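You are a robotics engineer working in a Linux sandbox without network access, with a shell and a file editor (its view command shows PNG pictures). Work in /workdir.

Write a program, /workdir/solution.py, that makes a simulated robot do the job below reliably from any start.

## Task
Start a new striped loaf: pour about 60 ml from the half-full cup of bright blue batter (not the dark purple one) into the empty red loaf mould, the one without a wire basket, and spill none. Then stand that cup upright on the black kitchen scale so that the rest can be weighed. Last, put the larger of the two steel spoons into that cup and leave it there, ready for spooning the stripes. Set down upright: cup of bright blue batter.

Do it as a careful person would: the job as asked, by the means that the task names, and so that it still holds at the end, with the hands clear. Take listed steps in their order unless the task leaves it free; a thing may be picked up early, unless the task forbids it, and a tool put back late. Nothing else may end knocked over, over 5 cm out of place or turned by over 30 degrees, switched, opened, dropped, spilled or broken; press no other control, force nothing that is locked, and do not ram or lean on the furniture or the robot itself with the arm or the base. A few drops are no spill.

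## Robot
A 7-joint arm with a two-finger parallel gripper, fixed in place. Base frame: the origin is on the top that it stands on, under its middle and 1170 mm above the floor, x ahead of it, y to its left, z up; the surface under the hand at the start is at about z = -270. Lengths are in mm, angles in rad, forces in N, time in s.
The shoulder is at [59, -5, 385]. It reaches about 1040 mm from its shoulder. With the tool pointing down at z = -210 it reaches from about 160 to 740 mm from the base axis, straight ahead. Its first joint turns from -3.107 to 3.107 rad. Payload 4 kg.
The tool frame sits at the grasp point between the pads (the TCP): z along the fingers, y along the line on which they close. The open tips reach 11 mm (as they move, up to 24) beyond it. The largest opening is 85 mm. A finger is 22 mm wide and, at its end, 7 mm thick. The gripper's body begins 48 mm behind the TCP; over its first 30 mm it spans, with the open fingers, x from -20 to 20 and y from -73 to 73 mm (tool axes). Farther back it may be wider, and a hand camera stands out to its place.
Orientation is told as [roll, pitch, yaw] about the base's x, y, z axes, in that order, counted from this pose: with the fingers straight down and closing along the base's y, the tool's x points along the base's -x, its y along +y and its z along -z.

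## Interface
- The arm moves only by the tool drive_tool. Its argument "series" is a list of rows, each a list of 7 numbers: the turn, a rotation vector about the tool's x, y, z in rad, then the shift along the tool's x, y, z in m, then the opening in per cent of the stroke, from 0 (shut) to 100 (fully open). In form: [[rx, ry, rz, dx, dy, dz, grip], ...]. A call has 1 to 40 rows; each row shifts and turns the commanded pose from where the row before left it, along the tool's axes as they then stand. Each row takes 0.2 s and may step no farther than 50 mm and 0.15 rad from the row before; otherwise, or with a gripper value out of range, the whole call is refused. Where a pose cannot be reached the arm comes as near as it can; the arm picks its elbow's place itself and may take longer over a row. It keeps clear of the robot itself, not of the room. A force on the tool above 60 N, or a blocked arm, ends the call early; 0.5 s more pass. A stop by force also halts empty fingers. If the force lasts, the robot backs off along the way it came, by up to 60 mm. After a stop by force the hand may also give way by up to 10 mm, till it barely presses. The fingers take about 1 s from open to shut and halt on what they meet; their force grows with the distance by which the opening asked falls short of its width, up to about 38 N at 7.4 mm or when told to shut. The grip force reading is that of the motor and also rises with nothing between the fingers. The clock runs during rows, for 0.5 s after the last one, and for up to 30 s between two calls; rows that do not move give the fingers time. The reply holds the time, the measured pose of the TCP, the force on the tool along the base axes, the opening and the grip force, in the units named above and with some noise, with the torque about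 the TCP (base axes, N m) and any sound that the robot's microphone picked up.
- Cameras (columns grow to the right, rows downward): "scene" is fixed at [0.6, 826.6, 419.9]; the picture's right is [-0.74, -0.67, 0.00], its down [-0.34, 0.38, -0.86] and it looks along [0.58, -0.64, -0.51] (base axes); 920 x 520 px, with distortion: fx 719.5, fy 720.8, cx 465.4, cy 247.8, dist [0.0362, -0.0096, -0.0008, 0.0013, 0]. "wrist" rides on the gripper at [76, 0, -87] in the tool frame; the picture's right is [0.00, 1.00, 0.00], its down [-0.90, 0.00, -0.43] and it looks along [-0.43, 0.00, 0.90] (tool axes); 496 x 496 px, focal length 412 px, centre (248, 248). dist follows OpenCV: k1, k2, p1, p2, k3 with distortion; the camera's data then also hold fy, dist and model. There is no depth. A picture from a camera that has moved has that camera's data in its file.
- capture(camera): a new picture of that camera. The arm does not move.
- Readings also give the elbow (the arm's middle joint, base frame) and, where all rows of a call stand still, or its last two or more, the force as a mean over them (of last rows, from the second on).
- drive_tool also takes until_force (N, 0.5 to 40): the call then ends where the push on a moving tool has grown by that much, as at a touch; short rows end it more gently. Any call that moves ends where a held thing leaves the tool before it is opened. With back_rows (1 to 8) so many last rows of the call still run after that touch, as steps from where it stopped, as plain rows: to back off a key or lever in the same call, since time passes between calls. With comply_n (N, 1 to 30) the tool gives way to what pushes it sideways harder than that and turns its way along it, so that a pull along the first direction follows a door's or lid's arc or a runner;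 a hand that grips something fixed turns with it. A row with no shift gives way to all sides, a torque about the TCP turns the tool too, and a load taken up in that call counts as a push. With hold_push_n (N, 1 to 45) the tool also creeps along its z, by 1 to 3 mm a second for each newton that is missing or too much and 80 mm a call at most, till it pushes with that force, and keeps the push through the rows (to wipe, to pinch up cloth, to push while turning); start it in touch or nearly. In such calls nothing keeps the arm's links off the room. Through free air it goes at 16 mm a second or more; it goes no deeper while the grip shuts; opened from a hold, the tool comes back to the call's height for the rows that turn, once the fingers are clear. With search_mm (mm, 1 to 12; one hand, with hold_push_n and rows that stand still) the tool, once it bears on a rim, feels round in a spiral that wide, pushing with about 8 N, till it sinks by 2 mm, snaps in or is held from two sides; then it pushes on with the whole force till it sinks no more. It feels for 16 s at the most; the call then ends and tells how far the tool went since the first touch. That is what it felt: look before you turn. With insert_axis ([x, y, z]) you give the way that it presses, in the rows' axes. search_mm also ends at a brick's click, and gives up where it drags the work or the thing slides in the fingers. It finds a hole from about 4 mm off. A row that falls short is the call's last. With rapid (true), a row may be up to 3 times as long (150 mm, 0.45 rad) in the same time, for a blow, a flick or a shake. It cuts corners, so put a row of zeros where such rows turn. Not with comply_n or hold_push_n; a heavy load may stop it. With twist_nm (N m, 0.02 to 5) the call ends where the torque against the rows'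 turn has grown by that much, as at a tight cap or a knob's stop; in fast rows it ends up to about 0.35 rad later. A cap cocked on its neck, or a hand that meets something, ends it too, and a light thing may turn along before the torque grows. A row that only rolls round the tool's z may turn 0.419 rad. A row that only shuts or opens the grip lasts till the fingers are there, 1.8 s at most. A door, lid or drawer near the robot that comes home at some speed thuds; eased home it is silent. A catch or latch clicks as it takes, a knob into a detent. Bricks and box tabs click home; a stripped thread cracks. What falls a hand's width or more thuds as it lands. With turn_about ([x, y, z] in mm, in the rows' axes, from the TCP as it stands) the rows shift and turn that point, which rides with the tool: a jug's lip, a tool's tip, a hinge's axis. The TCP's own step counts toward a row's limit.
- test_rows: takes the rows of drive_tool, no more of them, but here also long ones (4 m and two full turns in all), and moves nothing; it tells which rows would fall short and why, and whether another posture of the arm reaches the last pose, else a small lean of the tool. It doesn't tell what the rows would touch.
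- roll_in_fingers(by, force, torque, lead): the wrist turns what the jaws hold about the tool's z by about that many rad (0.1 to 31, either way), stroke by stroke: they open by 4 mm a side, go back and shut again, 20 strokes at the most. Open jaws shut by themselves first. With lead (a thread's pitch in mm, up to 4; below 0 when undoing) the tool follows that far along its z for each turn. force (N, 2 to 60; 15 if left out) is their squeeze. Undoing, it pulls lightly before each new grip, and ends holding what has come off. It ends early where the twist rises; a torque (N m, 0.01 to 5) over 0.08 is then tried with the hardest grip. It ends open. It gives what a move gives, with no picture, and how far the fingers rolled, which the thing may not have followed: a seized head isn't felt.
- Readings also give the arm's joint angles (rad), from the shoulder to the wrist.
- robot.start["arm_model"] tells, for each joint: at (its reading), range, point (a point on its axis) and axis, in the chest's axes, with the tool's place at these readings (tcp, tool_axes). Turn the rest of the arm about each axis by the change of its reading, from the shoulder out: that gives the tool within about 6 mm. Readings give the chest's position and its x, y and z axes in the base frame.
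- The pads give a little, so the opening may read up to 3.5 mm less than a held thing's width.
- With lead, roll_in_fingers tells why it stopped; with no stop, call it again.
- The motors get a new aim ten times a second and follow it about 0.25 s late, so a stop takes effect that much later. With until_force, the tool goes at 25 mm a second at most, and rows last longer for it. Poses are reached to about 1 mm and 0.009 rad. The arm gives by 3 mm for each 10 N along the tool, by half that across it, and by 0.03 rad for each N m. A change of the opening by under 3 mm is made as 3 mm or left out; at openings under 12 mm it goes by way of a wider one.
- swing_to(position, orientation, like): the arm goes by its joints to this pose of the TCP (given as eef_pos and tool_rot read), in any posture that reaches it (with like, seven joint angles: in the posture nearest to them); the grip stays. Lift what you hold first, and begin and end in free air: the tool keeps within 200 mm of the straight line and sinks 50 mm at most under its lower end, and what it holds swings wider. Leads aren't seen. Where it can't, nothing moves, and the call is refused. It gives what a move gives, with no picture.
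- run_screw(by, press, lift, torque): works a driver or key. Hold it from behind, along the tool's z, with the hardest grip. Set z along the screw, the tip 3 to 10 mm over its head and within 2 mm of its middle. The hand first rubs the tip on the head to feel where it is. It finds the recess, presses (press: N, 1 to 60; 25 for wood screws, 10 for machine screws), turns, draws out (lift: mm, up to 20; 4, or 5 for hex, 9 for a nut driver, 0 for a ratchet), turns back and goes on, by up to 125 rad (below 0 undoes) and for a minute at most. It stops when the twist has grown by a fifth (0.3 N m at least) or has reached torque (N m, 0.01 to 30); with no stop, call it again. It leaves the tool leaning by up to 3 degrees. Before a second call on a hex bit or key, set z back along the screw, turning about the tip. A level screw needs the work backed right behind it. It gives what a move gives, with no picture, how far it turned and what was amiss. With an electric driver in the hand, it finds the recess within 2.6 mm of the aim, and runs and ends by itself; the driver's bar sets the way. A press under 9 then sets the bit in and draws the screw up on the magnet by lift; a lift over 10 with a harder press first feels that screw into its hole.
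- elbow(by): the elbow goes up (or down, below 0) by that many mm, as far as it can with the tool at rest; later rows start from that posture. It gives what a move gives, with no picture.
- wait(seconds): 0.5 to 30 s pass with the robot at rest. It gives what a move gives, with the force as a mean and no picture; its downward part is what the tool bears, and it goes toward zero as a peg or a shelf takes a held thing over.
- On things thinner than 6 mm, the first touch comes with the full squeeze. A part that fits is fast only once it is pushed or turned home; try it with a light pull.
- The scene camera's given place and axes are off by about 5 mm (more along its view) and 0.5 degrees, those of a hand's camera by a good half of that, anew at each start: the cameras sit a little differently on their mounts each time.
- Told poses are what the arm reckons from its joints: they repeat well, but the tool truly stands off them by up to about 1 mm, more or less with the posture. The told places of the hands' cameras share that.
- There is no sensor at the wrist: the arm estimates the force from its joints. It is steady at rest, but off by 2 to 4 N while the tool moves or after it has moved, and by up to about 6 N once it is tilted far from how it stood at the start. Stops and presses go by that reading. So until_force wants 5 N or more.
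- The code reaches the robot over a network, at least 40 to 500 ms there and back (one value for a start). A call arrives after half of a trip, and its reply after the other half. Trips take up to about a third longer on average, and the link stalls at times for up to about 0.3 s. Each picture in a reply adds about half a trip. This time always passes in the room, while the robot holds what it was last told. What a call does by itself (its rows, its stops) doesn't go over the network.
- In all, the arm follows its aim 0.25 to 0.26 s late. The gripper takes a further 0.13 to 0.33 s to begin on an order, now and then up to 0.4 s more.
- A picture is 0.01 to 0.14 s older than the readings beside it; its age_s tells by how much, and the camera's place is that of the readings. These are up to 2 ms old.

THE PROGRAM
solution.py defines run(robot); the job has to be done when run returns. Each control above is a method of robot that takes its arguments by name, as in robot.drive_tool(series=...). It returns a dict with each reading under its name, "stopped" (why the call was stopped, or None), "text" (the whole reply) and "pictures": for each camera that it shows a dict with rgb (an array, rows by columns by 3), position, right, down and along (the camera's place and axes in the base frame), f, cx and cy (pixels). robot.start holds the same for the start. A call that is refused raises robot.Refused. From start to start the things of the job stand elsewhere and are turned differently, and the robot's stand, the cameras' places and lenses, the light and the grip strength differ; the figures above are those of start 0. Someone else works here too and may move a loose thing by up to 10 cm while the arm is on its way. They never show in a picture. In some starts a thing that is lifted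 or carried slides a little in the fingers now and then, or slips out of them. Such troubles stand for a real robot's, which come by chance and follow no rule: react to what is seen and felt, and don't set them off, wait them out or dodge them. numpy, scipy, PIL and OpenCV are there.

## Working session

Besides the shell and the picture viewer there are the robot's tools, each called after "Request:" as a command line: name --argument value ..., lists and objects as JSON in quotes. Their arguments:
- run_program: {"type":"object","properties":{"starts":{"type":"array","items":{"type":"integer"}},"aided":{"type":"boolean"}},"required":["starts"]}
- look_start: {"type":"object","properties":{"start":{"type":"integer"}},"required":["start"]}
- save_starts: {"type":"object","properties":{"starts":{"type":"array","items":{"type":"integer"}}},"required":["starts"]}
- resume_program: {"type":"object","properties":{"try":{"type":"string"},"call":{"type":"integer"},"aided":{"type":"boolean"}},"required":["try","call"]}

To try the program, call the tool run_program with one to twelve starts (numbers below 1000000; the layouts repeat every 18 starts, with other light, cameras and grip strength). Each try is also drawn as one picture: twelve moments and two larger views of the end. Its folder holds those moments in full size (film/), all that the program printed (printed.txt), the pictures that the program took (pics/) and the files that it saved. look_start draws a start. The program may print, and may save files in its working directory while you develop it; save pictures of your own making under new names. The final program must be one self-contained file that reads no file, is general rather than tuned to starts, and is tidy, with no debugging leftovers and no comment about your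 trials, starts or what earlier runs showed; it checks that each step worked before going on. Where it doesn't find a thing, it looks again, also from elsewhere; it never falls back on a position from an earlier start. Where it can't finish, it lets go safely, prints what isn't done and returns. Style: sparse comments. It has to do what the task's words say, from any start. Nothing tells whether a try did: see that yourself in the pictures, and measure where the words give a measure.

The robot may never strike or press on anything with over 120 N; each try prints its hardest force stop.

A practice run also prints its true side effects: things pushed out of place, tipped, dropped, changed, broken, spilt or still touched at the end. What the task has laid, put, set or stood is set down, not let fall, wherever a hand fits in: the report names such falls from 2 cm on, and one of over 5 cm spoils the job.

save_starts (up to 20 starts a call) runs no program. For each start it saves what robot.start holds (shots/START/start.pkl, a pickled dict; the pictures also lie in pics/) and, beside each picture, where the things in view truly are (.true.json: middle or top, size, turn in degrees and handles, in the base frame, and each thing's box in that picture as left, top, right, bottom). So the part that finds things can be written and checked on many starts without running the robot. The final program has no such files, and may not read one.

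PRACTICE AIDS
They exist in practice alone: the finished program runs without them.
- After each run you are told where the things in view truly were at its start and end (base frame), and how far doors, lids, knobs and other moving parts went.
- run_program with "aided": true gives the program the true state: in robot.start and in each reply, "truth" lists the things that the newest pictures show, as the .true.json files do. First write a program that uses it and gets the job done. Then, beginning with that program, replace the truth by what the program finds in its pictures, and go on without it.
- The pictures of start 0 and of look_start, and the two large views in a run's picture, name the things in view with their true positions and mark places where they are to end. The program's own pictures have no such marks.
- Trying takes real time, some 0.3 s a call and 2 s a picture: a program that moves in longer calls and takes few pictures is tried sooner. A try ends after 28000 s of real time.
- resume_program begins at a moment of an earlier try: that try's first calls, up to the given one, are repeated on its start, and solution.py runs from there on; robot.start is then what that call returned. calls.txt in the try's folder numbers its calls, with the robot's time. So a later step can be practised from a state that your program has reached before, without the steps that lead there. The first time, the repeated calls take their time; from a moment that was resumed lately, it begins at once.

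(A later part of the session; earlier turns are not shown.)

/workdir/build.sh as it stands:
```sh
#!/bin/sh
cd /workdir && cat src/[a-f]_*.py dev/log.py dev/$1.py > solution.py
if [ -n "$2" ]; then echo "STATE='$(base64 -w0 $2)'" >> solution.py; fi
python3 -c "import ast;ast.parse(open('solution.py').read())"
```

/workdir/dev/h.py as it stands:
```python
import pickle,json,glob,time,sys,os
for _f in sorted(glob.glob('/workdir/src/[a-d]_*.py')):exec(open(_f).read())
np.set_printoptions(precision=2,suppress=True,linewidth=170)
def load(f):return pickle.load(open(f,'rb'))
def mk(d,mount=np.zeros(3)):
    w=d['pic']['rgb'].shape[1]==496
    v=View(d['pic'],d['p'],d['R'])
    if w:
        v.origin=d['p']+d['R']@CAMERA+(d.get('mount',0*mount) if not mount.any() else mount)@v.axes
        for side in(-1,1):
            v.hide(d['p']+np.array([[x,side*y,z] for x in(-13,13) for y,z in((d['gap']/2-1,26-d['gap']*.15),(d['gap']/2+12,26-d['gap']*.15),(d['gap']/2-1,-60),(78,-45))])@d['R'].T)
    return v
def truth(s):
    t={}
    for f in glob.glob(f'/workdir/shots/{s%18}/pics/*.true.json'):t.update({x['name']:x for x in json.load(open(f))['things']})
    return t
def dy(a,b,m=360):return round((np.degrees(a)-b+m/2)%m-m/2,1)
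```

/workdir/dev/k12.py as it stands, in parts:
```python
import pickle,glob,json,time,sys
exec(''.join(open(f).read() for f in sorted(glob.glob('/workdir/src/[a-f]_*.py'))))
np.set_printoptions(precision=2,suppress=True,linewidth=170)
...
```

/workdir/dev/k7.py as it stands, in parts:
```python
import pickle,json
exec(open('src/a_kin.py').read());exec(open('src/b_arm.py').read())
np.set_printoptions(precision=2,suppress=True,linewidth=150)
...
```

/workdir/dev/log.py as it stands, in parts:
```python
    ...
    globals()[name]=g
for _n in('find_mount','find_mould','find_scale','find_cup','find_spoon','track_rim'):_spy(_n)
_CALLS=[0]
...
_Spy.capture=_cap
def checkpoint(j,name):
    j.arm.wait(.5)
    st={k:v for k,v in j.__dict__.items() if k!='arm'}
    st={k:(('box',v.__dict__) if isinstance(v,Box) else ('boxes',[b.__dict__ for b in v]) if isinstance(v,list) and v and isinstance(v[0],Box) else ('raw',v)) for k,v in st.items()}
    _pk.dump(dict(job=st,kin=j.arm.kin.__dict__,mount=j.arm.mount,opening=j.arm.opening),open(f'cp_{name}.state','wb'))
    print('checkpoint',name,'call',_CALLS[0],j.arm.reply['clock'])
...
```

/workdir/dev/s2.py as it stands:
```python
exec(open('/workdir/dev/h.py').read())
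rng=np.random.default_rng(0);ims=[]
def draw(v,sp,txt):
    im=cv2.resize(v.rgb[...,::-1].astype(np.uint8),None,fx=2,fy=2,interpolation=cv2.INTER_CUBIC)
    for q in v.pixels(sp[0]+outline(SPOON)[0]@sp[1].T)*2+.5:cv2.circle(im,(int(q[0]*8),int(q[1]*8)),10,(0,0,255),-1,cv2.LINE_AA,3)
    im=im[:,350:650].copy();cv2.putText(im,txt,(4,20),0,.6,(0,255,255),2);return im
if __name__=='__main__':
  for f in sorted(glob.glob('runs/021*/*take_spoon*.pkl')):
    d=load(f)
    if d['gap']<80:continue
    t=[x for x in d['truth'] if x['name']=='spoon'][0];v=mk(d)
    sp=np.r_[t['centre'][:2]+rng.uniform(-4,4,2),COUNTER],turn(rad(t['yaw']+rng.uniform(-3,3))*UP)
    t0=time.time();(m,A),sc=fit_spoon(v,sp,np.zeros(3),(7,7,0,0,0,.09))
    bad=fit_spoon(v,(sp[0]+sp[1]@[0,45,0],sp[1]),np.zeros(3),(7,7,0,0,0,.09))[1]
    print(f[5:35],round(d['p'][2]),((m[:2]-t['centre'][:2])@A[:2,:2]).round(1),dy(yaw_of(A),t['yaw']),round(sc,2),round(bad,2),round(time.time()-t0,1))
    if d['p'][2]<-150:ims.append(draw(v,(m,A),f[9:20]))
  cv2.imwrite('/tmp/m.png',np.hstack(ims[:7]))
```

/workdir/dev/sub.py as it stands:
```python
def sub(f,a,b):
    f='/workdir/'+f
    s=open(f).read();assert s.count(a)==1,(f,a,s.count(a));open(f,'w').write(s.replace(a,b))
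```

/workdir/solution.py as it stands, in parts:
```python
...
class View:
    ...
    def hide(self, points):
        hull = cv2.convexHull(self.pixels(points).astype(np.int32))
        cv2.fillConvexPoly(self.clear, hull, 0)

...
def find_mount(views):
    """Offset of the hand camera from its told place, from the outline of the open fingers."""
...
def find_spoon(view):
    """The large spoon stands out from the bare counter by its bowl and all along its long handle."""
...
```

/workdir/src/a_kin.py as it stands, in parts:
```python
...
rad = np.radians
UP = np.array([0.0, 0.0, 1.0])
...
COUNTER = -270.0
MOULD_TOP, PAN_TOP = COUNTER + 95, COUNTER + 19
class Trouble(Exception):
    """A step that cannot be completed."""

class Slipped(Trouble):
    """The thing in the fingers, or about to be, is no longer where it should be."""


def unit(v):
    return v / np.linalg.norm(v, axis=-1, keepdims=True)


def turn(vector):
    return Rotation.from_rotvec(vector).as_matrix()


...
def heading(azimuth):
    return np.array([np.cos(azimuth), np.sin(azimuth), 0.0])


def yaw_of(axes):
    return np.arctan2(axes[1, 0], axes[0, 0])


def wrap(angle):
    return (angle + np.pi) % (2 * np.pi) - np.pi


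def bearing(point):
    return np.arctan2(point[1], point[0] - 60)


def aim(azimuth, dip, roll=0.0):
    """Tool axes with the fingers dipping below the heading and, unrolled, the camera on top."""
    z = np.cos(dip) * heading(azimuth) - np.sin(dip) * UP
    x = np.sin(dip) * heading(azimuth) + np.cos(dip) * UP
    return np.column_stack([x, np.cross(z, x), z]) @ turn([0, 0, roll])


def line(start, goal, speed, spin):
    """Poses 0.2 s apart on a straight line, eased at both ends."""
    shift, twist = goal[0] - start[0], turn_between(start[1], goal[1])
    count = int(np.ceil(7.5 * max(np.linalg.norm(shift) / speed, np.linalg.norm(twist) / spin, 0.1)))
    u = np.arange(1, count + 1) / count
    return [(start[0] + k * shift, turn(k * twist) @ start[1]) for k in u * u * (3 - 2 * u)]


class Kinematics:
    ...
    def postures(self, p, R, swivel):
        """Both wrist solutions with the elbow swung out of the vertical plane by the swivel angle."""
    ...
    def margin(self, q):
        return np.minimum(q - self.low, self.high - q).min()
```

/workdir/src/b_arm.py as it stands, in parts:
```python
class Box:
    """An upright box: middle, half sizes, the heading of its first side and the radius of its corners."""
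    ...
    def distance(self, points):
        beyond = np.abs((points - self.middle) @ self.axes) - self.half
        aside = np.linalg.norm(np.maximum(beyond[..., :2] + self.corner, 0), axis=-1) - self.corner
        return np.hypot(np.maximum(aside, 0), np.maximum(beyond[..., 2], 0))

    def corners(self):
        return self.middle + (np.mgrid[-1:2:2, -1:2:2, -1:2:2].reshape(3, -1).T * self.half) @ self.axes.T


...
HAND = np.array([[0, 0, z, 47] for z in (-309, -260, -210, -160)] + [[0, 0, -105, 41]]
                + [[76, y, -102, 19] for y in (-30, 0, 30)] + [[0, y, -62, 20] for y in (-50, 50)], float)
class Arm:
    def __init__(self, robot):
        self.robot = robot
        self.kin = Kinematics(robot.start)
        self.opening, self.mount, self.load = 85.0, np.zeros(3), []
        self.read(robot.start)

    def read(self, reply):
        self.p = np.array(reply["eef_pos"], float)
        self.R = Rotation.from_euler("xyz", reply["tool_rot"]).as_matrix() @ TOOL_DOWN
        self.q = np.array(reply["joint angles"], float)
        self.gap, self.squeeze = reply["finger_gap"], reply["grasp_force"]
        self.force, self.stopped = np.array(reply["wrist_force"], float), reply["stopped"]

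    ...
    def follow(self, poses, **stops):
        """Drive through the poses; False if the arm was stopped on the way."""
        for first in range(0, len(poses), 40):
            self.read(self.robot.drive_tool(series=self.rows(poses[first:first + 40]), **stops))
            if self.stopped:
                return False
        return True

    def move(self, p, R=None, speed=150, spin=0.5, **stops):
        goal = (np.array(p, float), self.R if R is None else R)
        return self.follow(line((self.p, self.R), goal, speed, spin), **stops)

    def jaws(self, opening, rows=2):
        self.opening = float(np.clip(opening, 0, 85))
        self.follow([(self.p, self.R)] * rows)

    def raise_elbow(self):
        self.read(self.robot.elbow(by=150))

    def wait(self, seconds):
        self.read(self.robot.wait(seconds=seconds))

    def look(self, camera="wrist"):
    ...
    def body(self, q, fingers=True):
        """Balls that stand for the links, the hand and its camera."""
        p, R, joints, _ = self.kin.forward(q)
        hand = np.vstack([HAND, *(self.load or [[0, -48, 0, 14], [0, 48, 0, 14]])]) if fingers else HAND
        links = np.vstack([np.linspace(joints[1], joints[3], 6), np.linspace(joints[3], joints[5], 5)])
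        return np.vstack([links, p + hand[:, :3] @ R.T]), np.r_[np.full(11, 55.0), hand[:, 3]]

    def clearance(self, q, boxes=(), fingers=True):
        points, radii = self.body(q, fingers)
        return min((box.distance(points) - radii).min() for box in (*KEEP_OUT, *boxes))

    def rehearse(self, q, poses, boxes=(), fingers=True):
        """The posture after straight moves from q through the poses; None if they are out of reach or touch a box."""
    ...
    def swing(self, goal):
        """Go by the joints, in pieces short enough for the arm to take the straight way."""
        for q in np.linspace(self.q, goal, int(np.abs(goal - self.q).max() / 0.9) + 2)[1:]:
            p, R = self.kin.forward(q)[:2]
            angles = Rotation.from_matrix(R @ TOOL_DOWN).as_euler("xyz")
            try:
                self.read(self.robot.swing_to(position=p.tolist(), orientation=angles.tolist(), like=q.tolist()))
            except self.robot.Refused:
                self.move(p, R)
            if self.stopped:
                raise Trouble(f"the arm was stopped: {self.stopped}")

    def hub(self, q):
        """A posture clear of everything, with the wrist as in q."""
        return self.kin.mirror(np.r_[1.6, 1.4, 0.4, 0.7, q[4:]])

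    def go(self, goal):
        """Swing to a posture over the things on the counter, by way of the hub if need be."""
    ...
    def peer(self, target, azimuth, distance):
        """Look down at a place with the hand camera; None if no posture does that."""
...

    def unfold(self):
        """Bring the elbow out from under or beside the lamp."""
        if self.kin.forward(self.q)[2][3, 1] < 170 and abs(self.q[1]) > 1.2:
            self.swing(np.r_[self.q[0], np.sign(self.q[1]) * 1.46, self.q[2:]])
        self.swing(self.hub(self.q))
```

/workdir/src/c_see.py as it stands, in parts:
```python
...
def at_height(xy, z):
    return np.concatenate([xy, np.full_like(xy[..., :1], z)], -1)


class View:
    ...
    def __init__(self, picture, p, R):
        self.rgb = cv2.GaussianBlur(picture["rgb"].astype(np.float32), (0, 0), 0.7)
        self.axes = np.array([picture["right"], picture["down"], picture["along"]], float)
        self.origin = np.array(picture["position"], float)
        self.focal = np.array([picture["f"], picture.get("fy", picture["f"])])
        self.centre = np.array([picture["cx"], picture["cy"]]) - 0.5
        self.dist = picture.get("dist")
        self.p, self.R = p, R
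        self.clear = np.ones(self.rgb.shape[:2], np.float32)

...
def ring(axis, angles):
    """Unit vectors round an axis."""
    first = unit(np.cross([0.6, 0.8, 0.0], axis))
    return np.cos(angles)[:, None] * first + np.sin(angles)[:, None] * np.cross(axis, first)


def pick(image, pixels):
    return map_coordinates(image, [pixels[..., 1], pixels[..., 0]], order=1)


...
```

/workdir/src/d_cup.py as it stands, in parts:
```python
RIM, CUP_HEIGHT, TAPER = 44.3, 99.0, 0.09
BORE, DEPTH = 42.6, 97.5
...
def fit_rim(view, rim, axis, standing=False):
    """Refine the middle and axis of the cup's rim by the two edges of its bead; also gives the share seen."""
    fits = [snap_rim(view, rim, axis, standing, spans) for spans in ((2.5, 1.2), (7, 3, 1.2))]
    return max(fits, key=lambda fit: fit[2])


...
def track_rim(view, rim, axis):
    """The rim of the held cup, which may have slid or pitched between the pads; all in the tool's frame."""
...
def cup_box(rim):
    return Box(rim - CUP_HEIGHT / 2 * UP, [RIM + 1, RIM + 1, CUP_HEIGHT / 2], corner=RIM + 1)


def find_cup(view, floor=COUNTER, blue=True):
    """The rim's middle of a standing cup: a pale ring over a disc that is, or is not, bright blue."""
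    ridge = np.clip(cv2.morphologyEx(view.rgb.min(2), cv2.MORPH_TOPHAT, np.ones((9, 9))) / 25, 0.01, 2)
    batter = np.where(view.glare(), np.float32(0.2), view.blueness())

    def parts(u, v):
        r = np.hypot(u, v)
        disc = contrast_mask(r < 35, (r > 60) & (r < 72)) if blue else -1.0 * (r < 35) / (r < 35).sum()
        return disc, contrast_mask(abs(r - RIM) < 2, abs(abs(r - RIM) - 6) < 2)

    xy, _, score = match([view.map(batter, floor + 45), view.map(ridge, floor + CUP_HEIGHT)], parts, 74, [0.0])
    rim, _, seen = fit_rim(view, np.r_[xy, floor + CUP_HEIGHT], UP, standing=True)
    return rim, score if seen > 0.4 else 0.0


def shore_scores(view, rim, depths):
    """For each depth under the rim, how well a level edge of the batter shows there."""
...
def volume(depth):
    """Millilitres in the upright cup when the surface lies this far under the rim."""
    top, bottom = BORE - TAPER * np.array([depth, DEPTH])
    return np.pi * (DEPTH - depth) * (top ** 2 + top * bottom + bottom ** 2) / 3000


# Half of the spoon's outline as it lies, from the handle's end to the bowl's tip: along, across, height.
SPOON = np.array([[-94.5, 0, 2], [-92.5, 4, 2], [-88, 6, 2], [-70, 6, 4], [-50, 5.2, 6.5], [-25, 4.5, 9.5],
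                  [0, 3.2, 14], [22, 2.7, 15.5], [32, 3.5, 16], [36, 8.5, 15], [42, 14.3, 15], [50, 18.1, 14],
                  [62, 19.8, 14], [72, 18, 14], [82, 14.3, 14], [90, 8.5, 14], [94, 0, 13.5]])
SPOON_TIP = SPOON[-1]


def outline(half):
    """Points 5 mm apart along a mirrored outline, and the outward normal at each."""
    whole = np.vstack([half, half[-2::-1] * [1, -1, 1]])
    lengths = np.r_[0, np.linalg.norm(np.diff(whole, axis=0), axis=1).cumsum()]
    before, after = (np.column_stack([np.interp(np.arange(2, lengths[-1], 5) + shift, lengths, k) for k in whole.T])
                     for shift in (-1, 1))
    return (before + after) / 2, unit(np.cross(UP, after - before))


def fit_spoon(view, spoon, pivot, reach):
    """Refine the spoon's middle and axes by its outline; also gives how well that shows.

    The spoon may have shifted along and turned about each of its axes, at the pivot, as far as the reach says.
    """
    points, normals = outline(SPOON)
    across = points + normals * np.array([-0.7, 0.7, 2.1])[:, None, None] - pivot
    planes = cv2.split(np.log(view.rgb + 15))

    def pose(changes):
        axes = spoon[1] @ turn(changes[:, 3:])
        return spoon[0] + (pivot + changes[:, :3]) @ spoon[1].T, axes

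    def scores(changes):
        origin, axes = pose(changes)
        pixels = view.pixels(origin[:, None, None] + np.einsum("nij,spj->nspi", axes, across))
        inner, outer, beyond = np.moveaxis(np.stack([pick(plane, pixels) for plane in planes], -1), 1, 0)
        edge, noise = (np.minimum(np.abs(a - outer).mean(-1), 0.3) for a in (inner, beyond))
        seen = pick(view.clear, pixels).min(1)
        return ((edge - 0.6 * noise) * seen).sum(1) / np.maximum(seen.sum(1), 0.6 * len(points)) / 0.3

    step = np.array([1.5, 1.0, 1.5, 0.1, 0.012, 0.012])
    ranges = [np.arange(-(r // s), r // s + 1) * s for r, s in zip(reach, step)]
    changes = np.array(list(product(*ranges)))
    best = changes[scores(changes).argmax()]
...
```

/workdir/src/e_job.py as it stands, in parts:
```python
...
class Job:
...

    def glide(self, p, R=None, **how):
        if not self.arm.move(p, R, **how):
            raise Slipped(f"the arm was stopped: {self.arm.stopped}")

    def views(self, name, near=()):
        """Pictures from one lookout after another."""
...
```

```bash
cd /workdir && python3 - <<'E'
s=open('src/d_cup.py').read()
a=s.index('\n\n# Half of the spoon')
open('src/d_cup.py','w').write(s[:a])
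open('src/d_spoon.py','w').write('''

# Half of the spoon's outline as it lies, from the handle's end to the bowl's tip: along, across, height.
SPOON = np.array([[-94.5, 0, 2], [-92.5, 4, 2], [-88, 6, 2], [-70, 6, 4], [-50, 5.2, 6.5], [-25, 4.5, 9.5],
                  [0, 3.2, 14], [22, 2.7, 15.5], [32, 3.5, 16], [36, 8.5, 15], [42, 14.3, 15], [50, 18.1, 14],
                  [62, 19.8, 14], [72, 18, 14], [82, 14.3, 14], [90, 8.5, 14], [94, 0, 13.5]])
SPOON_TIP = SPOON[-1]


def spoon_strips():
    """Points just inside, just outside and well outside the spoon's outline, every 5 mm along it."""
    whole = np.vstack([SPOON, SPOON[-2::-1] * [1, -1, 1]])
    lengths = np.r_[0, np.linalg.norm(np.diff(whole, axis=0), axis=1).cumsum()]
    before, after = (np.column_stack([np.interp(np.arange(2, lengths[-1], 5) + shift, lengths, k) for k in whole.T])
                     for shift in (-1, 1))
    return (before + after) / 2 + unit(np.cross(UP, after - before)) * np.array([-0.7, 0.7, 2.1])[:, None, None]


def edge_scores(view, strips, origins, axes):
    """For each pose of an outline, how well it follows edges that have plain ground beyond them."""
    pixels = view.pixels(origins[:, None, None] + np.einsum("nij,spj->nspi", axes, strips, optimize=True))
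    inner, outer, beyond = np.moveaxis(np.stack([pick(plane, pixels) for plane in view.shades], -1), 1, 0)
    edge, clutter = (np.minimum(np.abs(other - outer).mean(-1) / 0.3, 1) for other in (inner, beyond))
    seen = pick(view.clear, pixels).min(1)
    return ((edge - 0.6 * clutter) * seen).sum(1) / np.maximum(seen.sum(1), 0.6 * strips.shape[1])


def fit_spoon(view, spoon, pivot, reach):
    """Refine the spoon's middle and axes, shifted along and turned about its axes as far as the reach says."""
    strips, step = spoon_strips() - pivot, np.array([1.5, 1.0, 1.5, 0.1, 0.012, 0.012])

    def poses(changes):
        changes = np.atleast_2d(changes) * step * (np.array(reach) > 0)
        return spoon[0] + (pivot + changes[:, :3]) @ spoon[1].T, spoon[1] @ turn(changes[:, 3:])

    grid = np.array(list(product(*(np.arange(-count, count + 1) for count in reach // step))))
    best = grid[edge_scores(view, strips, *poses(grid)).argmax()]
    fit = minimize(lambda x: -edge_scores(view, strips, *poses(x))[0], best, method="Nelder-Mead",
                   options={"initial_simplex": best + np.eye(7, 6) - 0.3, "maxfev": 250})
    (origin,), (axes,) = poses(fit.x)
    return (origin - axes @ pivot, axes), -fit.fun


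def handle_score(view, rim):
    """How well a spoon's handle shows that rises from the bottom of the cup and leans on its rim."""
    strips = spoon_strips()
    strips = strips[:, strips[0, :, 0] < 20] - SPOON_TIP
    tips = at_height(np.mgrid[-28:29:2.8, -28:29:2.8].reshape(2, -1).T, -DEPTH)
    tips = tips[np.hypot(tips[:, 0], tips[:, 1]) < 29]
    best = 0.0
    for rests in np.split((BORE - 2) * ring(UP, rad(np.arange(0, 360, 1.5))), 20):
        along = unit(tips - rests[:, None]).reshape(-1, 3)
        across = unit(np.cross(UP, along))
        axes = np.stack([along, across, np.cross(along, across)], -1)
        best = max(best, edge_scores(view, strips, rim + np.tile(tips, (len(rests), 1)), axes).max())
    return best
''')
exec(open('/workdir/dev/sub.py').read())
sub('src/c_see.py','''        self.axes = np.array([picture''','''        self.shades = cv2.split(np.log(self.rgb + 15))
        self.axes = np.array([picture''')
E
sed -i 's/outline(SPOON)\[0\]/spoon_strips()[:2].mean(0)/' dev/s2.py
cat > dev/s5.py <<'E'
exec(open('/workdir/dev/h.py').read())
for s in (5,7,13,15,0,3,10):
    fs=glob.glob(f'runs/021_start{s}/*[0-9]_locate_cup_w.pkl')
    if s in(5,7,13,15):fs+=sorted(glob.glob(f'runs/021_start{s}/*_w.pkl'))[-4:]
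    for f in fs:
        d=load(f);v=mk(d);c=[x for x in d['truth'] if x['name']=='cup of blue batter'][0];t0=time.time()
        r,_,seen=fit_rim(v,np.r_[c['centre'][:2],PAN_TOP+99],UP,True)
        print(f[5:40],round(d['p'][2]),round(seen,2),round(handle_score(v,r),2),round(time.time()-t0,1),[round(find_cup(v,fl)[1],2) for fl in(PAN_TOP,COUNTER)])
E
python3 dev/s5.py
```

```text
021_start5/12_locate_cup_w.pkl 29 0.91 0.28 2.4 [0.67, 0.0]
021_start5/45_put_spoon.let_go_of_s -56 0.78 0.62 2.1 [0.5, 0.0]
021_start5/46_put_spoon_w.pkl 4 0.85 0.58 2.0 [0.45, 0.0]
021_start5/48_run_w.pkl -19 0.9 0.53 2.2 [0.68, 0.0]
021_start5/49_run_w.pkl -58 0.78 0.45 2.2 [0.56, 0.0]
021_start7/12_locate_cup_w.pkl 29 0.98 0.3 2.2 [0.65, 0.0]
021_start7/36_put_spoon.let_go_of_s -54 0.68 0.67 2.0 [0.45, 0.0]
021_start7/37_put_spoon_w.pkl 5 0.88 0.67 2.0 [0.43, 0.0]
021_start7/39_run_w.pkl -19 0.96 0.54 2.2 [0.57, 0.0]
021_start7/40_run_w.pkl -58 0.69 0.6 2.1 [0.51, 0.0]
021_start13/12_locate_cup_w.pkl 29 0.88 0.29 2.1 [0.67, 0.0]
021_start13/36_put_spoon.let_go_of_ -55 0.74 0.77 1.9 [0.45, 0.0]
021_start13/37_put_spoon_w.pkl 4 0.88 0.66 1.8 [0.37, 0.0]
021_start13/39_run_w.pkl -19 0.82 0.62 1.9 [0.62, 0.0]
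021_start13/40_run_w.pkl -58 0.82 0.59 1.9 [0.57, 0.0]
021_start15/12_locate_cup_w.pkl 29 0.94 0.29 2.0 [0.62, 0.0]
021_start15/36_put_spoon.let_go_of_ -55 0.71 0.67 1.9 [0.43, 0.0]
021_start15/37_put_spoon_w.pkl 5 0.9 0.62 1.6 [0.37, 0.0]
021_start15/39_run_w.pkl -19 0.83 0.61 1.8 [0.59, 0.0]
021_start15/40_run_w.pkl -58 0.85 0.47 1.8 [0.52, 0.0]
021_start0/12_locate_cup_w.pkl 28 0.92 0.31 1.9 [0.62, 0.0]
021_start3/12_locate_cup_w.pkl 29 0.72 0.3 1.9 [0.65, 0.39]
021_start10/13_locate_cup_w.pkl 29 0.94 0.32 1.8 [0.59, 0.39]
```

```bash
cd /workdir && mkdir -p old && cp -r src old/src_021 && rm src/e_job.py src/f_spoon.py && cat > src/e1_bench.py <<'E'


LOOKOUTS = {"mould": [(740, 370), (620, 480), (760, 280), (560, 330)],
            "scale": [(410, 220), (480, 300), (350, 320)],
            "spare cup": [(190, 340)],
            "cup": [(440, 420), (360, 480), (560, 480), (400, 280), (600, 340)],
            "spoon": [(560, 510), (430, 490), (700, 510), (330, 470), (480, 370), (680, 340), (300, 300)]}


class Bench:
    """What stands where on the counter."""

    def __init__(self, arm):
        self.arm = arm
        self.mould = self.scale = None
        self.others = []

    def views(self, name, near=None):
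        """Pictures from one lookout after another."""
        for x, y in ([] if near is None else [near[:2]]) + LOOKOUTS[name]:
            view = self.arm.peer(np.array([x, y, COUNTER + 30]), bearing((x, y)) - rad(60), 400)
            if view:
                yield view

    def locate(self, name, finder, least):
        seen = []
        for view in self.views(name):
            seen.append(view)
            box, score = finder(seen)
            if score > least:
                return box
        raise Trouble(f"the {name} was not found")

    def survey(self):
        self.mould = self.locate("mould", find_mould, 0.6)
        self.scale = self.locate("scale", find_scale, 0.45)
        spares = (find_cup(view, blue=False) for view in self.views("spare cup"))
        self.others = [cup_box(rim) for rim, score in spares if score > 0.2]

    def boxes(self):
        return [self.mould, self.scale, *self.others]

    def pan(self):
        """Where the cup's rim is when it stands in the middle of the scale's pan."""
        return np.r_[(self.scale.middle - 18 * heading(self.scale.yaw))[:2], PAN_TOP + CUP_HEIGHT]
E
cat > src/e2_cup.py <<'E'


SIDE_DIP, GRIP_HEIGHT = rad(22), 56.0
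CARRY = MOULD_TOP + 35 + CUP_HEIGHT


class Cup:
    """The cup of blue batter: its rim's middle where it last stood, and its rim and axis in the hand."""

    def __init__(self, bench):
        self.bench, self.arm = bench, bench.arm
        self.rim = self.held = self.filled = None

    def locate(self):
        for view in self.bench.views("cup", self.rim):
            rim, score = max((find_cup(view, floor) for floor in (COUNTER, PAN_TOP)), key=lambda fit: fit[1])
            if score > 0.27:
                self.rim = rim
                return view
        raise Trouble("the cup of blue batter was not found standing")

    @staticmethod
    def grip(rim, azimuth, back=0.0, above=0.0):
        R = aim(azimuth, SIDE_DIP)
        return rim + (GRIP_HEIGHT - CUP_HEIGHT + above) * UP - 5 * heading(azimuth) - back * R[:, 2], R

    def approach(self, rim):
        """The heading with the most room for the hand beside the cup, and the posture to begin it from."""
        arm, boxes, options = self.arm, self.bench.boxes(), []
        for azimuth in bearing(rim) - rad(np.arange(30, 100, 7)):
            way = [self.grip(rim, azimuth, *stage) for stage in ((100, 120), (100, 0), (0, 0))]
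            for hover in [q for q in arm.postures(*way[0]) if abs(q[6]) < 1.5][:1]:
                q = arm.rehearse(hover, way[1:], boxes)
                if q is not None:
                    options.append((min(arm.clearance(q, boxes), 25) + 100 * arm.kin.margin(q), azimuth, hover))
        if not options:
            raise Trouble("the cup is out of reach")
        return max(options, key=lambda option: option[0])[1:]

    def take(self):
        arm = self.arm
        self.locate()
        rim = self.rim
        azimuth, hover = self.approach(rim)
        arm.go(hover)
        depths, shore = np.arange(25, 75, 0.2), 0
        for back, speed in ((100, 150), (55, 80), (0, 50)):
            arm.glide(*self.grip(rim, azimuth, back), speed=speed)
            view = arm.look()
            rim, axis, seen = fit_rim(view, rim, UP)
            if seen < 0.6 or axis[2] < 0.99 or abs(rim[2] - self.rim[2]) > 6:
                arm.glide(*self.grip(self.rim, azimuth, 100), speed=70)
                raise Setback("the cup is no longer where it stood")
            shore = shore + shore_scores(view, rim, depths)
        self.filled = self.filled or volume(depths[shore.argmax()])
        arm.glide(*self.grip(rim, azimuth), speed=30)
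        self.held = arm.R.T @ (rim - arm.p), arm.R.T @ UP
        arm.jaws(72, 4)
        self.check()
        arm.glide(arm.p + 15 * UP, speed=40)
        self.check()

    def check(self):
        """Keep a gentle hold of the cup and see how it now sits in the fingers."""
        arm = self.arm
        while arm.squeeze < 10 and arm.opening > 62:
            arm.jaws(arm.opening - 3.1, 3)
        if arm.gap < arm.opening + 1:
            raise Setback("the cup is not in the fingers")
        *held, seen = track_rim(arm.look(), *self.held)
        if seen > 0.7:
            self.held = held

    def pose(self, rim, azimuth, tilt=np.zeros(3)):
        """The tool's pose that puts the held cup's rim there, tilted by a rotation vector."""
        R = aim(azimuth, SIDE_DIP)
        R = turn(tilt) @ turn(np.cross(R @ self.held[1], UP)) @ R
        return rim - R @ self.held[0], R

    def carry(self, xy=None, azimuth=None):
        """Take the cup upright, above the moulds, to a place and a heading; what is left out stays."""
        arm = self.arm
        start = np.r_[(arm.p + arm.R @ self.held[0])[:2], yaw_of(arm.R[:, 2])]
        goal = np.r_[start[:2] if xy is None else xy[:2], start[2] if azimuth is None else azimuth]
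        for x, y, azimuth in np.linspace(start, goal, int(abs(goal[2] - start[2]) / rad(45)) + 2)[1:]:
            arm.glide(*self.pose(np.array([x, y, CARRY]), azimuth), speed=100, spin=0.4)
            arm.raise_elbow()

    def pour_pose(self, tilt):
        """The cup tilted along the mould towards the robot, its lip low over the middle line."""
        mould = self.bench.mould
        outward = bearing(mould.middle)
        nearer = mould.yaw + np.pi * (np.cos(mould.yaw - outward) > 0)
        forward = nearer + np.clip(wrap(outward + rad(138) - nearer), -rad(22), rad(22)) + tilt / 2 - rad(46)
        lip, way = mould.middle + 50 * heading(nearer), heading(forward)
        lip[2] = MOULD_TOP + 35 + CUP_HEIGHT * max(np.cos(tilt + TAPER), 0)
        rim = lip - RIM * (np.cos(tilt) * way - np.sin(tilt) * UP)
        return self.pose(rim, wrap(forward - rad(64)), tilt * np.cross(UP, way))

    def tilted(self):
        return np.degrees(np.arccos(min(self.arm.R[2] @ self.held[1], 1)))

    def tilt(self, angle, rate):
        """Turn the cup about its lip to an angle, in degrees and degrees a second."""
        arm = self.arm
        angles = np.linspace(self.tilted(), angle, int(np.ceil(5 * abs(angle - self.tilted()) / rate)) + 1)
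        first, *poses = (self.pour_pose(rad(angle)) for angle in angles)
        if not arm.follow(line((arm.p, arm.R), first, 60, 0.25) + poses):
            raise Setback(f"the pour was stopped: {arm.stopped}")

    def bring_to_mould(self):
        p, R = self.pour_pose(0)
        self.carry()
        SPY(self)
        self.carry(p + R @ self.held[0], bearing(p) - rad(30))
        SPY(self)
        self.carry(azimuth=yaw_of(R[:, 2]))
        SPY(self)
        self.check()

    def pour(self, angle):
        """The batter is stiff: it flows until its slope is gentle enough, so the tilt sets the amount."""
        self.tilt(50, 15)
        self.check()
        self.tilt(angle, 15)
        self.arm.wait(6)
        self.tilt(0, 18)
        self.arm.wait(5)

    def stand(self, rim):
        arm = self.arm
        azimuth = self.approach(rim)[0]
        self.carry(azimuth=min(yaw_of(arm.R[:, 2]), bearing(arm.p) - rad(35)))
        self.check()
        SPY(self)
        self.carry(rim, azimuth)
        SPY(self)
        arm.glide(*self.pose(rim + 20 * UP, azimuth), speed=70)
        self.check()
        arm.glide(*self.pose(rim + 6 * UP, azimuth), speed=40)
        arm.move(*self.pose(rim - 1.5 * UP, azimuth), speed=8, until_force=7)
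        self.rim = rim
        self.open()

    def open(self):
        arm = self.arm
        arm.jaws(85, 4)
        self.held = None
        arm.move(arm.p - 95 * arm.R[:, 2], speed=70)
        arm.move(arm.p + 110 * UP)

    def let_go(self):
        """Put the cup back where it stood, if it is still in the hand."""
        if self.arm.gap < self.arm.opening + 1:
            return self.open()
        if self.tilted() > 25:
            self.tilt(0, 18)
            self.arm.wait(5)
        self.stand(self.rim)
E
cat > src/e3_spoon.py <<'E'


SPOON_PITCH, HOVER = rad(65), 135.0
STAGES = np.array([(400, 480, COUNTER), (340, 480, COUNTER), (470, 545, COUNTER)])
# Grips: the place along the spoon, the hand's heading from that of the bowl, and its dip.
LAST_GRIP = (-42, 0, rad(45))
SHIFT_GRIPS = [(0, turned, rad(dip)) for dip in (90, 70, 58, 46) for turned in (0, np.pi)]


class Spoon:
    """The large spoon; a pose of it is its middle and its axes, the first of which points to the bowl."""

    def __init__(self, bench, cup):
        self.bench, self.arm, self.cup = bench, bench.arm, cup
        self.near = self.held = self.way_back = None

    def boxes(self):
        return [*self.bench.boxes(), cup_box(self.cup.rim)]

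    def locate(self):
        for view in self.bench.views("spoon", self.near):
            for box in self.boxes():
                view.hide(box.corners())
            xy, yaw, score = find_spoon(view)
            if score > 0.3:
                pose, fit = self.refine(view, (np.r_[xy, COUNTER], turn(yaw * UP)))
                if score + fit > 0.85:
                    self.near = xy
                    return pose[0], turn(yaw_of(pose[1][:, 0]) * UP)
        raise Trouble("the large spoon was not found")

    @staticmethod
    def refine(view, pose):
        return fit_spoon(view, pose, np.array([0, 0, 10]), np.array([6, 6, 0, 0.42, 0, 0.075]))

    @staticmethod
    def grip(pose, grip, above=0.0):
        """The tool's pose with the lowest corners of the pads beside the handle, just over the counter."""
        (middle, axes), (along, turned, dip) = pose, grip
        azimuth = yaw_of(axes[:, 0]) + turned
        p = middle + along * axes[:, 0] - 10 * np.cos(dip) * heading(azimuth)
        return np.r_[p[:2], COUNTER + 23.5 * np.sin(dip) + 11 * np.cos(dip) + 1.3 + above], aim(azimuth, dip)

    def plan(self, pose, grips, skews, shares):
        """A grip and a way, low over the counter, that bring the spoon near and turn its bowl away from the robot.

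        At the limit of its reach the hand comes askew, and the closing pads swing the spoon into line.
        """
        arm, boxes, (middle, axes) = self.arm, self.boxes(), pose
        for skew, share, stage in product(rad(skews), shares, STAGES):
            swivel = share * wrap(bearing(stage) - yaw_of(axes[:, 0]) - skew)
            way = [(middle + k * (stage - middle), turn((skew + k * swivel) * UP) @ axes) for k in np.linspace(0, 1, 6)]
            outlines = np.array([p + SPOON @ R.T for p, R in way[1:]])
            if min(box.distance(outlines).min() for box in boxes) < 15 or outlines[-1, :, 1].max() > 600:
                continue
            for grip in grips:
                poses = [self.grip(way[0], grip)] + [self.grip(step, grip, 8) for step in way]
                for hover in arm.postures(*self.grip(way[0], grip, HOVER), boxes):
                    if arm.rehearse(hover, poses, boxes, fingers=False) is not None:
                        note('plan', np.degrees(skew).round(), share, stage, round(np.degrees(swivel)), grip[0], np.degrees(grip[1:]))
                        return grip, skew, hover, poses[2:]
        return None

    def fetch(self, pose, grip, skew, hover, way):
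        arm = self.arm
        arm.go(hover)
        arm.glide(*self.grip((pose[0], turn(skew * UP) @ pose[1]), grip, 45))
        (middle, axes), fit = self.refine(arm.look(), pose)
        if fit < 0.33:
            raise Setback("the spoon is no longer where it lay")
        pose = middle, turn(skew * UP) @ axes
        arm.jaws(34)
        arm.glide(*self.grip(pose, grip, 8), speed=60)
        arm.move(*self.grip(pose, grip), speed=15, until_force=8)
        arm.jaws(0, 4)
        self.held, self.way_back = (arm.R.T @ (pose[0] - arm.p), arm.R.T @ pose[1]), None
        if arm.gap < 1.2:
            raise Setback("the fingers missed the spoon")
        arm.glide(arm.p + 8 * UP, speed=30)
        for step in way:
            arm.glide(*step, speed=120, spin=0.7)
            self.near = arm.p

    def check(self):
        """See how the spoon sits in the fingers; it must still be held by its edges."""
        arm = self.arm
        if arm.gap < 6:
            raise Setback("the spoon has turned in the fingers")
        (middle, axes), fit = fit_spoon(arm.look(), (arm.p + arm.R @ self.held[0], arm.R @ self.held[1]),
                                        np.array([LAST_GRIP[0], 0, 7]), np.array([8, 0.5, 0, 0.21, 0.25, 0.05]))
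        if fit < 0.35:
            raise Setback("the spoon has slid in the fingers")
        self.held = arm.R.T @ (middle - arm.p), arm.R.T @ axes

    def dipped(self, azimuth, depth):
        """The tool's pose that holds the spoon steeply, its tip this deep in the cup."""
        R = aim(azimuth, np.pi / 2 + SPOON_PITCH - np.arccos(self.held[1][2, 0]) + np.pi / 2 * 0)
        R = aim(azimuth, SPOON_PITCH + np.arctan2(self.held[1][0, 0], self.held[1][2, 0]))
        tip = self.cup.rim + (6 + 0.1 * depth) * heading(azimuth) - depth * UP
        return tip - R @ (self.held[0] + self.held[1] @ SPOON_TIP), R

    def approach(self):
        """The heading and the posture over the cup that are the shortest clear swing away."""
        arm, options = self.arm, []
        for azimuth in bearing(self.cup.rim) + rad(np.arange(55, 120, 15)):
            for hover in arm.postures(*self.dipped(azimuth, -45)):
                room = min(arm.clearance(q, self.boxes()) for q in np.linspace(arm.q, hover, 14))
                if room > 10 and arm.rehearse(hover, [self.dipped(azimuth, DEPTH)]) is not None:
                    options.append((min(room, 40) - 20 * np.abs(hover - arm.q).sum(), azimuth, hover))
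        if not options:
            raise Setback("the spoon cannot be brought over the cup from here")
        return max(options, key=lambda option: option[0])[1:]

    def sight_cup(self, least):
        view = self.arm.look()
        rim, _, seen = fit_rim(view, self.cup.rim, UP, standing=True)
        if seen < least:
            raise Setback("the cup is no longer where it stood")
        self.cup.rim = rim
        return view

    def take(self):
        """Lay the spoon down in a better place until it can be taken by the grip that serves for the cup."""
        for _ in range(4):
            pose = self.locate()
            plan = self.plan(pose, [LAST_GRIP], [0], [1])
            if plan:
                return self.fetch(pose, *plan)
            plan = self.plan(pose, SHIFT_GRIPS, [0, 12, -12, 24, -24, 34, -34], [1, 0.75, 0.5, 0])
            if not plan:
                break
            self.fetch(pose, *plan)
            self.let_go()
        raise Trouble("the spoon is out of reach")

    def put_in_cup(self):
        arm = self.arm
        self.check()
        arm.glide(arm.p + 110 * UP)
        azimuth, hover = self.approach()
        self.way_back = arm.q, arm.p[2]
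        arm.swing(hover)
        self.check()
        arm.glide(*self.dipped(azimuth, -12), speed=60)
        self.sight_cup(0.36)
        arm.glide(*self.dipped(azimuth, 45), speed=50)
        arm.move(*self.dipped(azimuth, DEPTH - 2), speed=20, until_force=6)
        self.open(-arm.R[:, 2])

    def open(self, away):
        arm = self.arm
        arm.jaws(35, 4)
        self.held = None
        arm.move(arm.p + 60 * away, speed=60)
        arm.opening = 85.0
        arm.move(arm.p + 60 * UP)

    def let_go(self):
        """Lay the spoon on the counter, if it is still in the hand."""
        arm = self.arm
        if arm.gap > 1.2:
            if self.way_back:
                arm.move(np.r_[arm.p[:2], max(arm.p[2], 25)])
                arm.swing(self.way_back[0])
            low = np.abs(arm.R[2]) @ [11, 0, 23.5]
            arm.move(np.r_[arm.p[:2], COUNTER + low + 9], speed=100)
            arm.move(np.r_[arm.p[:2], COUNTER + low + 1.3], speed=15, until_force=6)
        self.open(UP)
E
cat > src/f_run.py <<'E'


TILT, TILT_FILL, ML_PER_DEGREE = 94.5, 212.5, 4.7


class Job:
    def __init__(self, robot):
        self.arm = Arm(robot)
        self.bench = Bench(self.arm)
        self.cup = Cup(self.bench)
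        self.spoon = Spoon(self.bench, self.cup)
        self.poured = False
        self.undone = ["pour the batter", "stand the cup on the scale", "put the spoon in the cup"]

    def let_go(self):
        for thing in (self.cup, self.spoon):
            if thing.held:
                return thing.let_go()
        self.arm.opening = 85.0
        self.arm.move(np.r_[self.arm.p[:2], max(self.arm.p[2], -70)])

    def attempt(self, step, tries):
        for _ in range(tries):
            try:
                return step()
            except Setback as setback:
                print(f"Trying again: {setback}.")
                self.let_go()
        raise Trouble("it went wrong too often")

    def pour_and_weigh(self):
        cup = self.cup
        cup.take()
        if not self.poured:
            cup.bring_to_mould()
            self.poured = True
            cup.pour(TILT + np.clip((TILT_FILL - cup.filled) / ML_PER_DEGREE, -12, 12))
        cup.stand(self.bench.pan())
        cup.locate()
        if np.linalg.norm(cup.rim - self.bench.pan()) > 15:
            raise Setback("the cup is not on the pan")

    def put_spoon(self):
        if self.spoon.near is not None and handle_score(self.cup.locate(), self.cup.rim) > 0.42:
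            return
        self.spoon.take()
        self.spoon.put_in_cup()
        if handle_score(self.spoon.sight_cup(0.5), self.cup.rim) < 0.42:
            raise Setback("the spoon is not in the cup")

    def work(self):
        self.arm.get_ready()
        self.bench.survey()
        self.attempt(self.pour_and_weigh, 5)
        AFTER_POUR(self)
        self.attempt(self.put_spoon, 8)
E
python3 - <<'E'
exec(open('/workdir/dev/sub.py').read())
sub('src/e3_spoon.py','''        R = aim(azimuth, np.pi / 2 + SPOON_PITCH - np.arccos(self.held[1][2, 0]) + np.pi / 2 * 0)
''','')
sub('src/a_kin.py','''class Slipped(Trouble):
    """The thing in the fingers, or about to be, is no longer where it should be."""''','''class Setback(Trouble):
    """A step that went wrong and is worth another try."""''')
sub('src/a_kin.py','''def yaw_of(axes):
    return np.arctan2(axes[1, 0], axes[0, 0])''','''def yaw_of(vector):
    return np.arctan2(vector[1], vector[0])''')
sub('src/b_arm.py','self.opening, self.mount, self.load = 85.0, np.zeros(3), []','self.opening, self.mount = 85.0, np.zeros(3)')
sub('src/b_arm.py','np.vstack([HAND, *(self.load or [[0, -48, 0, 14], [0, 48, 0, 14]])])','np.vstack([HAND, [[0, -48, 0, 14], [0, 48, 0, 14]]])')
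sub('src/b_arm.py','raise Trouble(f"the arm was stopped','raise Setback(f"the arm was stopped')
sub('src/b_arm.py','''    def jaws(''','''    def glide(self, p, R=None, **how):
        if not self.move(p, R, **how):
            raise Setback(f"the arm was stopped: {self.stopped}")

    def jaws(''')
s=open('src/b_arm.py').read();a=s.index('    def unfold')
open('src/b_arm.py','w').write(s[:a]+'''    def get_ready(self):
        """Bring the elbow out from under or beside the lamp, and see how the hand camera sits."""
        first = self.look()
        if self.kin.forward(self.q)[2][3, 1] < 170 and abs(self.q[1]) > 1.2:
            self.swing(np.r_[self.q[0], np.sign(self.q[1]) * 1.46, self.q[2:]])
        self.swing(self.hub(self.q))
        self.mount = find_mount([self.look(), first])
''')
sub('src/d_cup.py','return rim, score if seen > 0.4 else 0.0','return rim, score * min(seen / 0.8, 1)')
sub('dev/log.py',"('find_mount','find_mould','find_scale','find_cup','find_spoon','track_rim')","('find_mount','find_mould','find_scale','find_cup','find_spoon','track_rim','handle_score')")
s=open('dev/log.py').read();a=s.index('def checkpoint')
open('dev/log.py','w').write(s[:a]+'''_fs=fit_spoon
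def fit_spoon(*a):
    o=_fs(*a);note('fit_spoon',o[0][0].round(1),Rotation.from_matrix(o[0][1]).as_euler('xyz',degrees=True).round(1),round(o[1],2));return o
''')
E
cat > dev/e15.py <<'E'
def SPY(c):
    c.arm.look();c.arm.look('scene')
def AFTER_POUR(j):
    m=j.bench.mould;n=m.yaw+np.pi*(np.cos(m.yaw)<0)
    j.arm.peer(m.middle-50*heading(n)-40*UP,n,380)
    print('V0',round(j.cup.filled,1))
def run(robot):
    j=Job(robot);j.arm.look('scene')
    try:j.work();print('done')
    except Trouble as e:print('FAILED',e)
E
sed -i 's#src/\[a-f\]_\*.py#src/*.py#' build.sh; sed -i "s#src/\[a-f\]_\*.py#src/*.py#" dev/k12.py; cat build.sh; ./build.sh e15; python3 -m pyflakes solution.py 2>/dev/null | head
cat > dev/k15.py <<'E'
import pickle,glob,json,time,sys
exec(''.join(open(f).read() for f in sorted(glob.glob('/workdir/src/*.py'))))
np.set_printoptions(precision=2,suppress=True,linewidth=170)
def truth(s):
    t={}
    for f in glob.glob(f'/workdir/shots/{s%18}/pics/*.true.json'):t.update({x['name']:x for x in json.load(open(f))['things']})
    return t
class R0:pass
def note(*a):print('   ',*a)
def mkjob(s):
    r=R0();r.start=pickle.load(open(f'/workdir/shots/{s}/start.pkl','rb'));j=Job(r);t=truth(s);b=j.bench
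    m=t['empty loaf mould'];b.mould=Box([*m['centre'][:2],-222.5],[154,52,47.5],rad(m['yaw']))
    o=np.array(t['kitchen scale pan']['top'][:2])-[420,182]
    b.scale=Box([420+o[0],200+o[1],-260.5],[110,85,9.5],np.pi/2);b.others=[cup_box(np.array([175+o[0],280+o[1],-171]))]
    j.cup.rim=b.pan()
    sp=t['spoon'];j.sp=np.r_[sp['centre'][:2],COUNTER],turn(rad(sp['yaw'])*UP)
    j.arm.q=j.arm.hub(np.r_[0,0,0,0,-.9,-1.2,.2])
    return j
def sim(j,sp):
    S=j.spoon;a=j.arm
    for k in range(4):
        pl=S.plan(sp,[LAST_GRIP],[0],[1])
        if pl:
            q=a.rehearse(pl[2],[S.grip(sp,LAST_GRIP)]+pl[3]+[(pl[3][-1][0]+110*UP,pl[3][-1][1])],fingers=False);a.q=q
            p,R=S.grip(sp,LAST_GRIP);S.held=R.T@(sp[0]-p),R.T@sp[1]
            try:az,hv=S.approach()
            except Trouble as e:return str(e)+str(q)
            return 'ok',k,round(np.degrees(az-bearing(j.cup.rim))),round(np.degrees(np.arcsin(-(S.dipped(az,0)[1]@S.held[1])[2,0])))
        pl=S.plan(sp,SHIFT_GRIPS,[0,12,-12,24,-24,34,-34],[1,.75,.5,0])
        if not pl:return 'out of reach'
        p,R=pl[3][-1];az=yaw_of(R[:,0]+R[:,2]*[1,1,0]);sp=np.r_[(p+10*np.cos(pl[0][2])*heading(az))[:2],COUNTER],turn((az-pl[0][1])*UP);a.q=pl[2]
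    return 'too many'
if __name__=='__main__':
  for s in range(18):
    j=mkjob(s);t0=time.time();print(s,sim(j,j.sp),round(time.time()-t0,1))
E
python3 dev/k15.py
```

```text
#!/bin/sh
cd /workdir && cat src/*.py dev/log.py dev/$1.py > solution.py
if [ -n "$2" ]; then echo "STATE='$(base64 -w0 $2)'" >> solution.py; fi
python3 -c "import ast;ast.parse(open('solution.py').read())"
    plan 0.0 0 [ 400.  480. -270.] 0 0 [180.  46.]
    plan 0.0 1 [ 400.  480. -270.] -151 0 [ 0. 90.]
    plan 0.0 1 [ 400.  480. -270.] 0 -42 [ 0. 45.]
0 ('ok', 2, 115, 65) 1.0
    plan 0.0 0.75 [ 340.  480. -270.] 111 0 [180.  70.]
    plan 0.0 1 [ 400.  480. -270.] 32 -42 [ 0. 45.]
1 ('ok', 1, 100, 65) 1.3
    plan 0.0 1 [ 400.  480. -270.] 39 -42 [ 0. 45.]
2 ('ok', 0, 115, 65) 0.1
3 out of reach 5.6
    plan 24.0 1 [ 400.  480. -270.] 44 0 [ 0. 58.]
    plan 0.0 1 [ 400.  480. -270.] 0 -42 [ 0. 45.]
4 ('ok', 1, 100, 65) 2.3
    plan 24.0 0 [ 400.  480. -270.] 0 0 [180.  46.]
    plan 0.0 1 [ 400.  480. -270.] -152 0 [ 0. 90.]
    plan 0.0 1 [ 400.  480. -270.] 0 -42 [ 0. 45.]
5 ('ok', 2, 115, 65) 2.7
    plan 24.0 0.5 [ 400.  480. -270.] -65 0 [180.  70.]
    plan 0.0 1 [ 400.  480. -270.] -65 -42 [ 0. 45.]
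6 ('ok', 1, 115, 65) 3.1
    plan 0.0 1 [ 400.  480. -270.] 173 0 [ 0. 90.]
    plan 0.0 1 [ 400.  480. -270.] 0 -42 [ 0. 45.]
7 ('ok', 1, 100, 65) 0.1
    plan 0.0 0.5 [ 400.  480. -270.] -57 0 [180.  70.]
    plan 0.0 1 [ 400.  480. -270.] -57 -42 [ 0. 45.]
8 ('ok', 1, 115, 65) 1.3
    plan 0.0 1 [ 400.  480. -270.] -44 -42 [ 0. 45.]
9 ('ok', 0, 115, 65) 0.1
    plan 0.0 1 [ 400.  480. -270.] 42 -42 [ 0. 45.]
10 ('ok', 0, 115, 65) 0.1
    plan 0.0 1 [ 400.  480. -270.] 56 -42 [ 0. 45.]
11 ('ok', 0, 85, 65) 0.1
    plan 0.0 1 [ 400.  480. -270.] 57 -42 [ 0. 45.]
12 ('ok', 0, 100, 65) 0.1
    plan 0.0 0.75 [ 340.  480. -270.] -122 0 [180.  70.]
    plan 0.0 1 [ 400.  480. -270.] -46 -42 [ 0. 45.]
13 ('ok', 1, 115, 65) 1.3
    plan 0.0 1 [ 400.  480. -270.] -31 -42 [ 0. 45.]
14 ('ok', 0, 115, 65) 0.1
    plan 24.0 1 [ 400.  480. -270.] 54 0 [ 0. 58.]
    plan 0.0 1 [ 400.  480. -270.] 0 -42 [ 0. 45.]
15 ('ok', 1, 115, 65) 1.6
    plan 0.0 0.5 [ 340.  480. -270.] -70 0 [180.  58.]
    plan 0.0 1 [ 400.  480. -270.] -75 -42 [ 0. 45.]
16 ('ok', 1, 115, 65) 1.1
    plan 0.0 1 [ 400.  480. -270.] 66 -42 [ 0. 45.]
17 ('ok', 0, 55, 65) 0.1
```

```bash
cd /workdir && python3 - <<'E'
exec(open('/workdir/dev/sub.py').read())
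f='src/e3_spoon.py'
sub(f,'turn((skew + k * swivel) * UP) @ axes)','turn(k * swivel * UP) @ axes)')
sub(f,'[p + SPOON @ R.T for p, R in way[1:]]','[p + SPOON @ (turn(skew * UP) @ R).T for p, R in way[1:]]')
sub(f,'''            for grip in grips:
''','''            for grip in np.array(grips) + [0, skew, 0]:
''')
sub(f,'return grip, skew, hover, poses[2:]','return grip, hover, poses[2:]')
sub(f,'def fetch(self, pose, grip, skew, hover, way)','def fetch(self, pose, grip, hover, way)')
sub(f,'''        arm.glide(*self.grip((pose[0], turn(skew * UP) @ pose[1]), grip, 45))
        (middle, axes), fit = self.refine(arm.look(), pose)''','''        arm.glide(*self.grip(pose, grip, 45))
        pose, fit = self.refine(arm.look(), pose)''')
sub(f,'''        pose = middle, turn(skew * UP) @ axes
''','')
sub(f,'for turned in (0, np.pi)]','for turned in (0, np.pi)] + [LAST_GRIP]')
sub('dev/k15.py','az=yaw_of(R[:,0]+R[:,2]*[1,1,0]);sp=np.r_[(p+10*np.cos(pl[0][2])*heading(az))[:2],COUNTER],turn((az-pl[0][1])*UP)','az=yaw_of(R[:,0]+R[:,2]*[1,1,0]);yw=az-np.pi*(pl[0][1]>2);sp=np.r_[(p+10*np.cos(pl[0][2])*heading(az)-pl[0][0]*heading(yw))[:2],COUNTER],turn(yw*UP)')
E
python3 dev/k15.py | grep -B3 -E '^(3|5|15) '; python3 dev/k15.py | grep -c "'ok'"; ./build.sh e15
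```

```text
0Traceback (most recent call last):
  File "/workdir/dev/k15.py", line 35, in <module>
    j=mkjob(s);t0=time.time();print(s,sim(j,j.sp),round(time.time()-t0,1))
                                      ~~~^^^^^^^^
  File "/workdir/dev/k15.py", line 31, in sim
    p,R=pl[3][-1];az=yaw_of(R[:,0]+R[:,2]*[1,1,0]);yw=az-np.pi*(pl[0][1]>2);sp=np.r_[(p+10*np.cos(pl[0][2])*heading(az)-pl[0][0]*heading(yw))[:2],COUNTER],turn(yw*UP);a.q=pl[2]
        ~~^^^
IndexError: tuple index out of range
Traceback (most recent call last):
  File "/workdir/dev/k15.py", line 35, in <module>
    j=mkjob(s);t0=time.time();print(s,sim(j,j.sp),round(time.time()-t0,1))
                                      ~~~^^^^^^^^
  File "/workdir/dev/k15.py", line 31, in sim
    p,R=pl[3][-1];az=yaw_of(R[:,0]+R[:,2]*[1,1,0]);yw=az-np.pi*(pl[0][1]>2);sp=np.r_[(p+10*np.cos(pl[0][2])*heading(az)-pl[0][0]*heading(yw))[:2],COUNTER],turn(yw*UP);a.q=pl[2]
        ~~^^^
IndexError: tuple index out of range
```

```bash
cd /workdir && sed -i 's/pl\[2\]/pl[1]/g; s/pl\[3\]/pl[2]/g' dev/k15.py && python3 dev/k15.py > /tmp/o; grep -B3 -E '^(3|5|15) ' /tmp/o; grep -c "'ok'" /tmp/o; ./build.sh e15
```

```text
2 ('ok', 0, 115, 65) 0.1
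    plan -12.0 1 [ 400.  480. -270.] 47 -42.0 [-12.  45.]
    plan 0.0 1 [ 400.  480. -270.] 0 -42.0 [ 0. 45.]
3 ('ok', 1, 115, 65) 2.6
--
    plan 24.0 0 [ 400.  480. -270.] 0 0.0 [204.  46.]
    plan 0.0 1 [ 400.  480. -270.] -152 0.0 [ 0. 90.]
    plan 0.0 1 [ 400.  480. -270.] 0 -42.0 [ 0. 45.]
5 ('ok', 2, 115, 65) 2.8
--
14 ('ok', 0, 115, 65) 0.1
    plan 24.0 1 [ 400.  480. -270.] 54 0.0 [24. 58.]
    plan 0.0 1 [ 400.  480. -270.] 0 -42.0 [ 0. 45.]
15 ('ok', 1, 115, 65) 2.0
18
```

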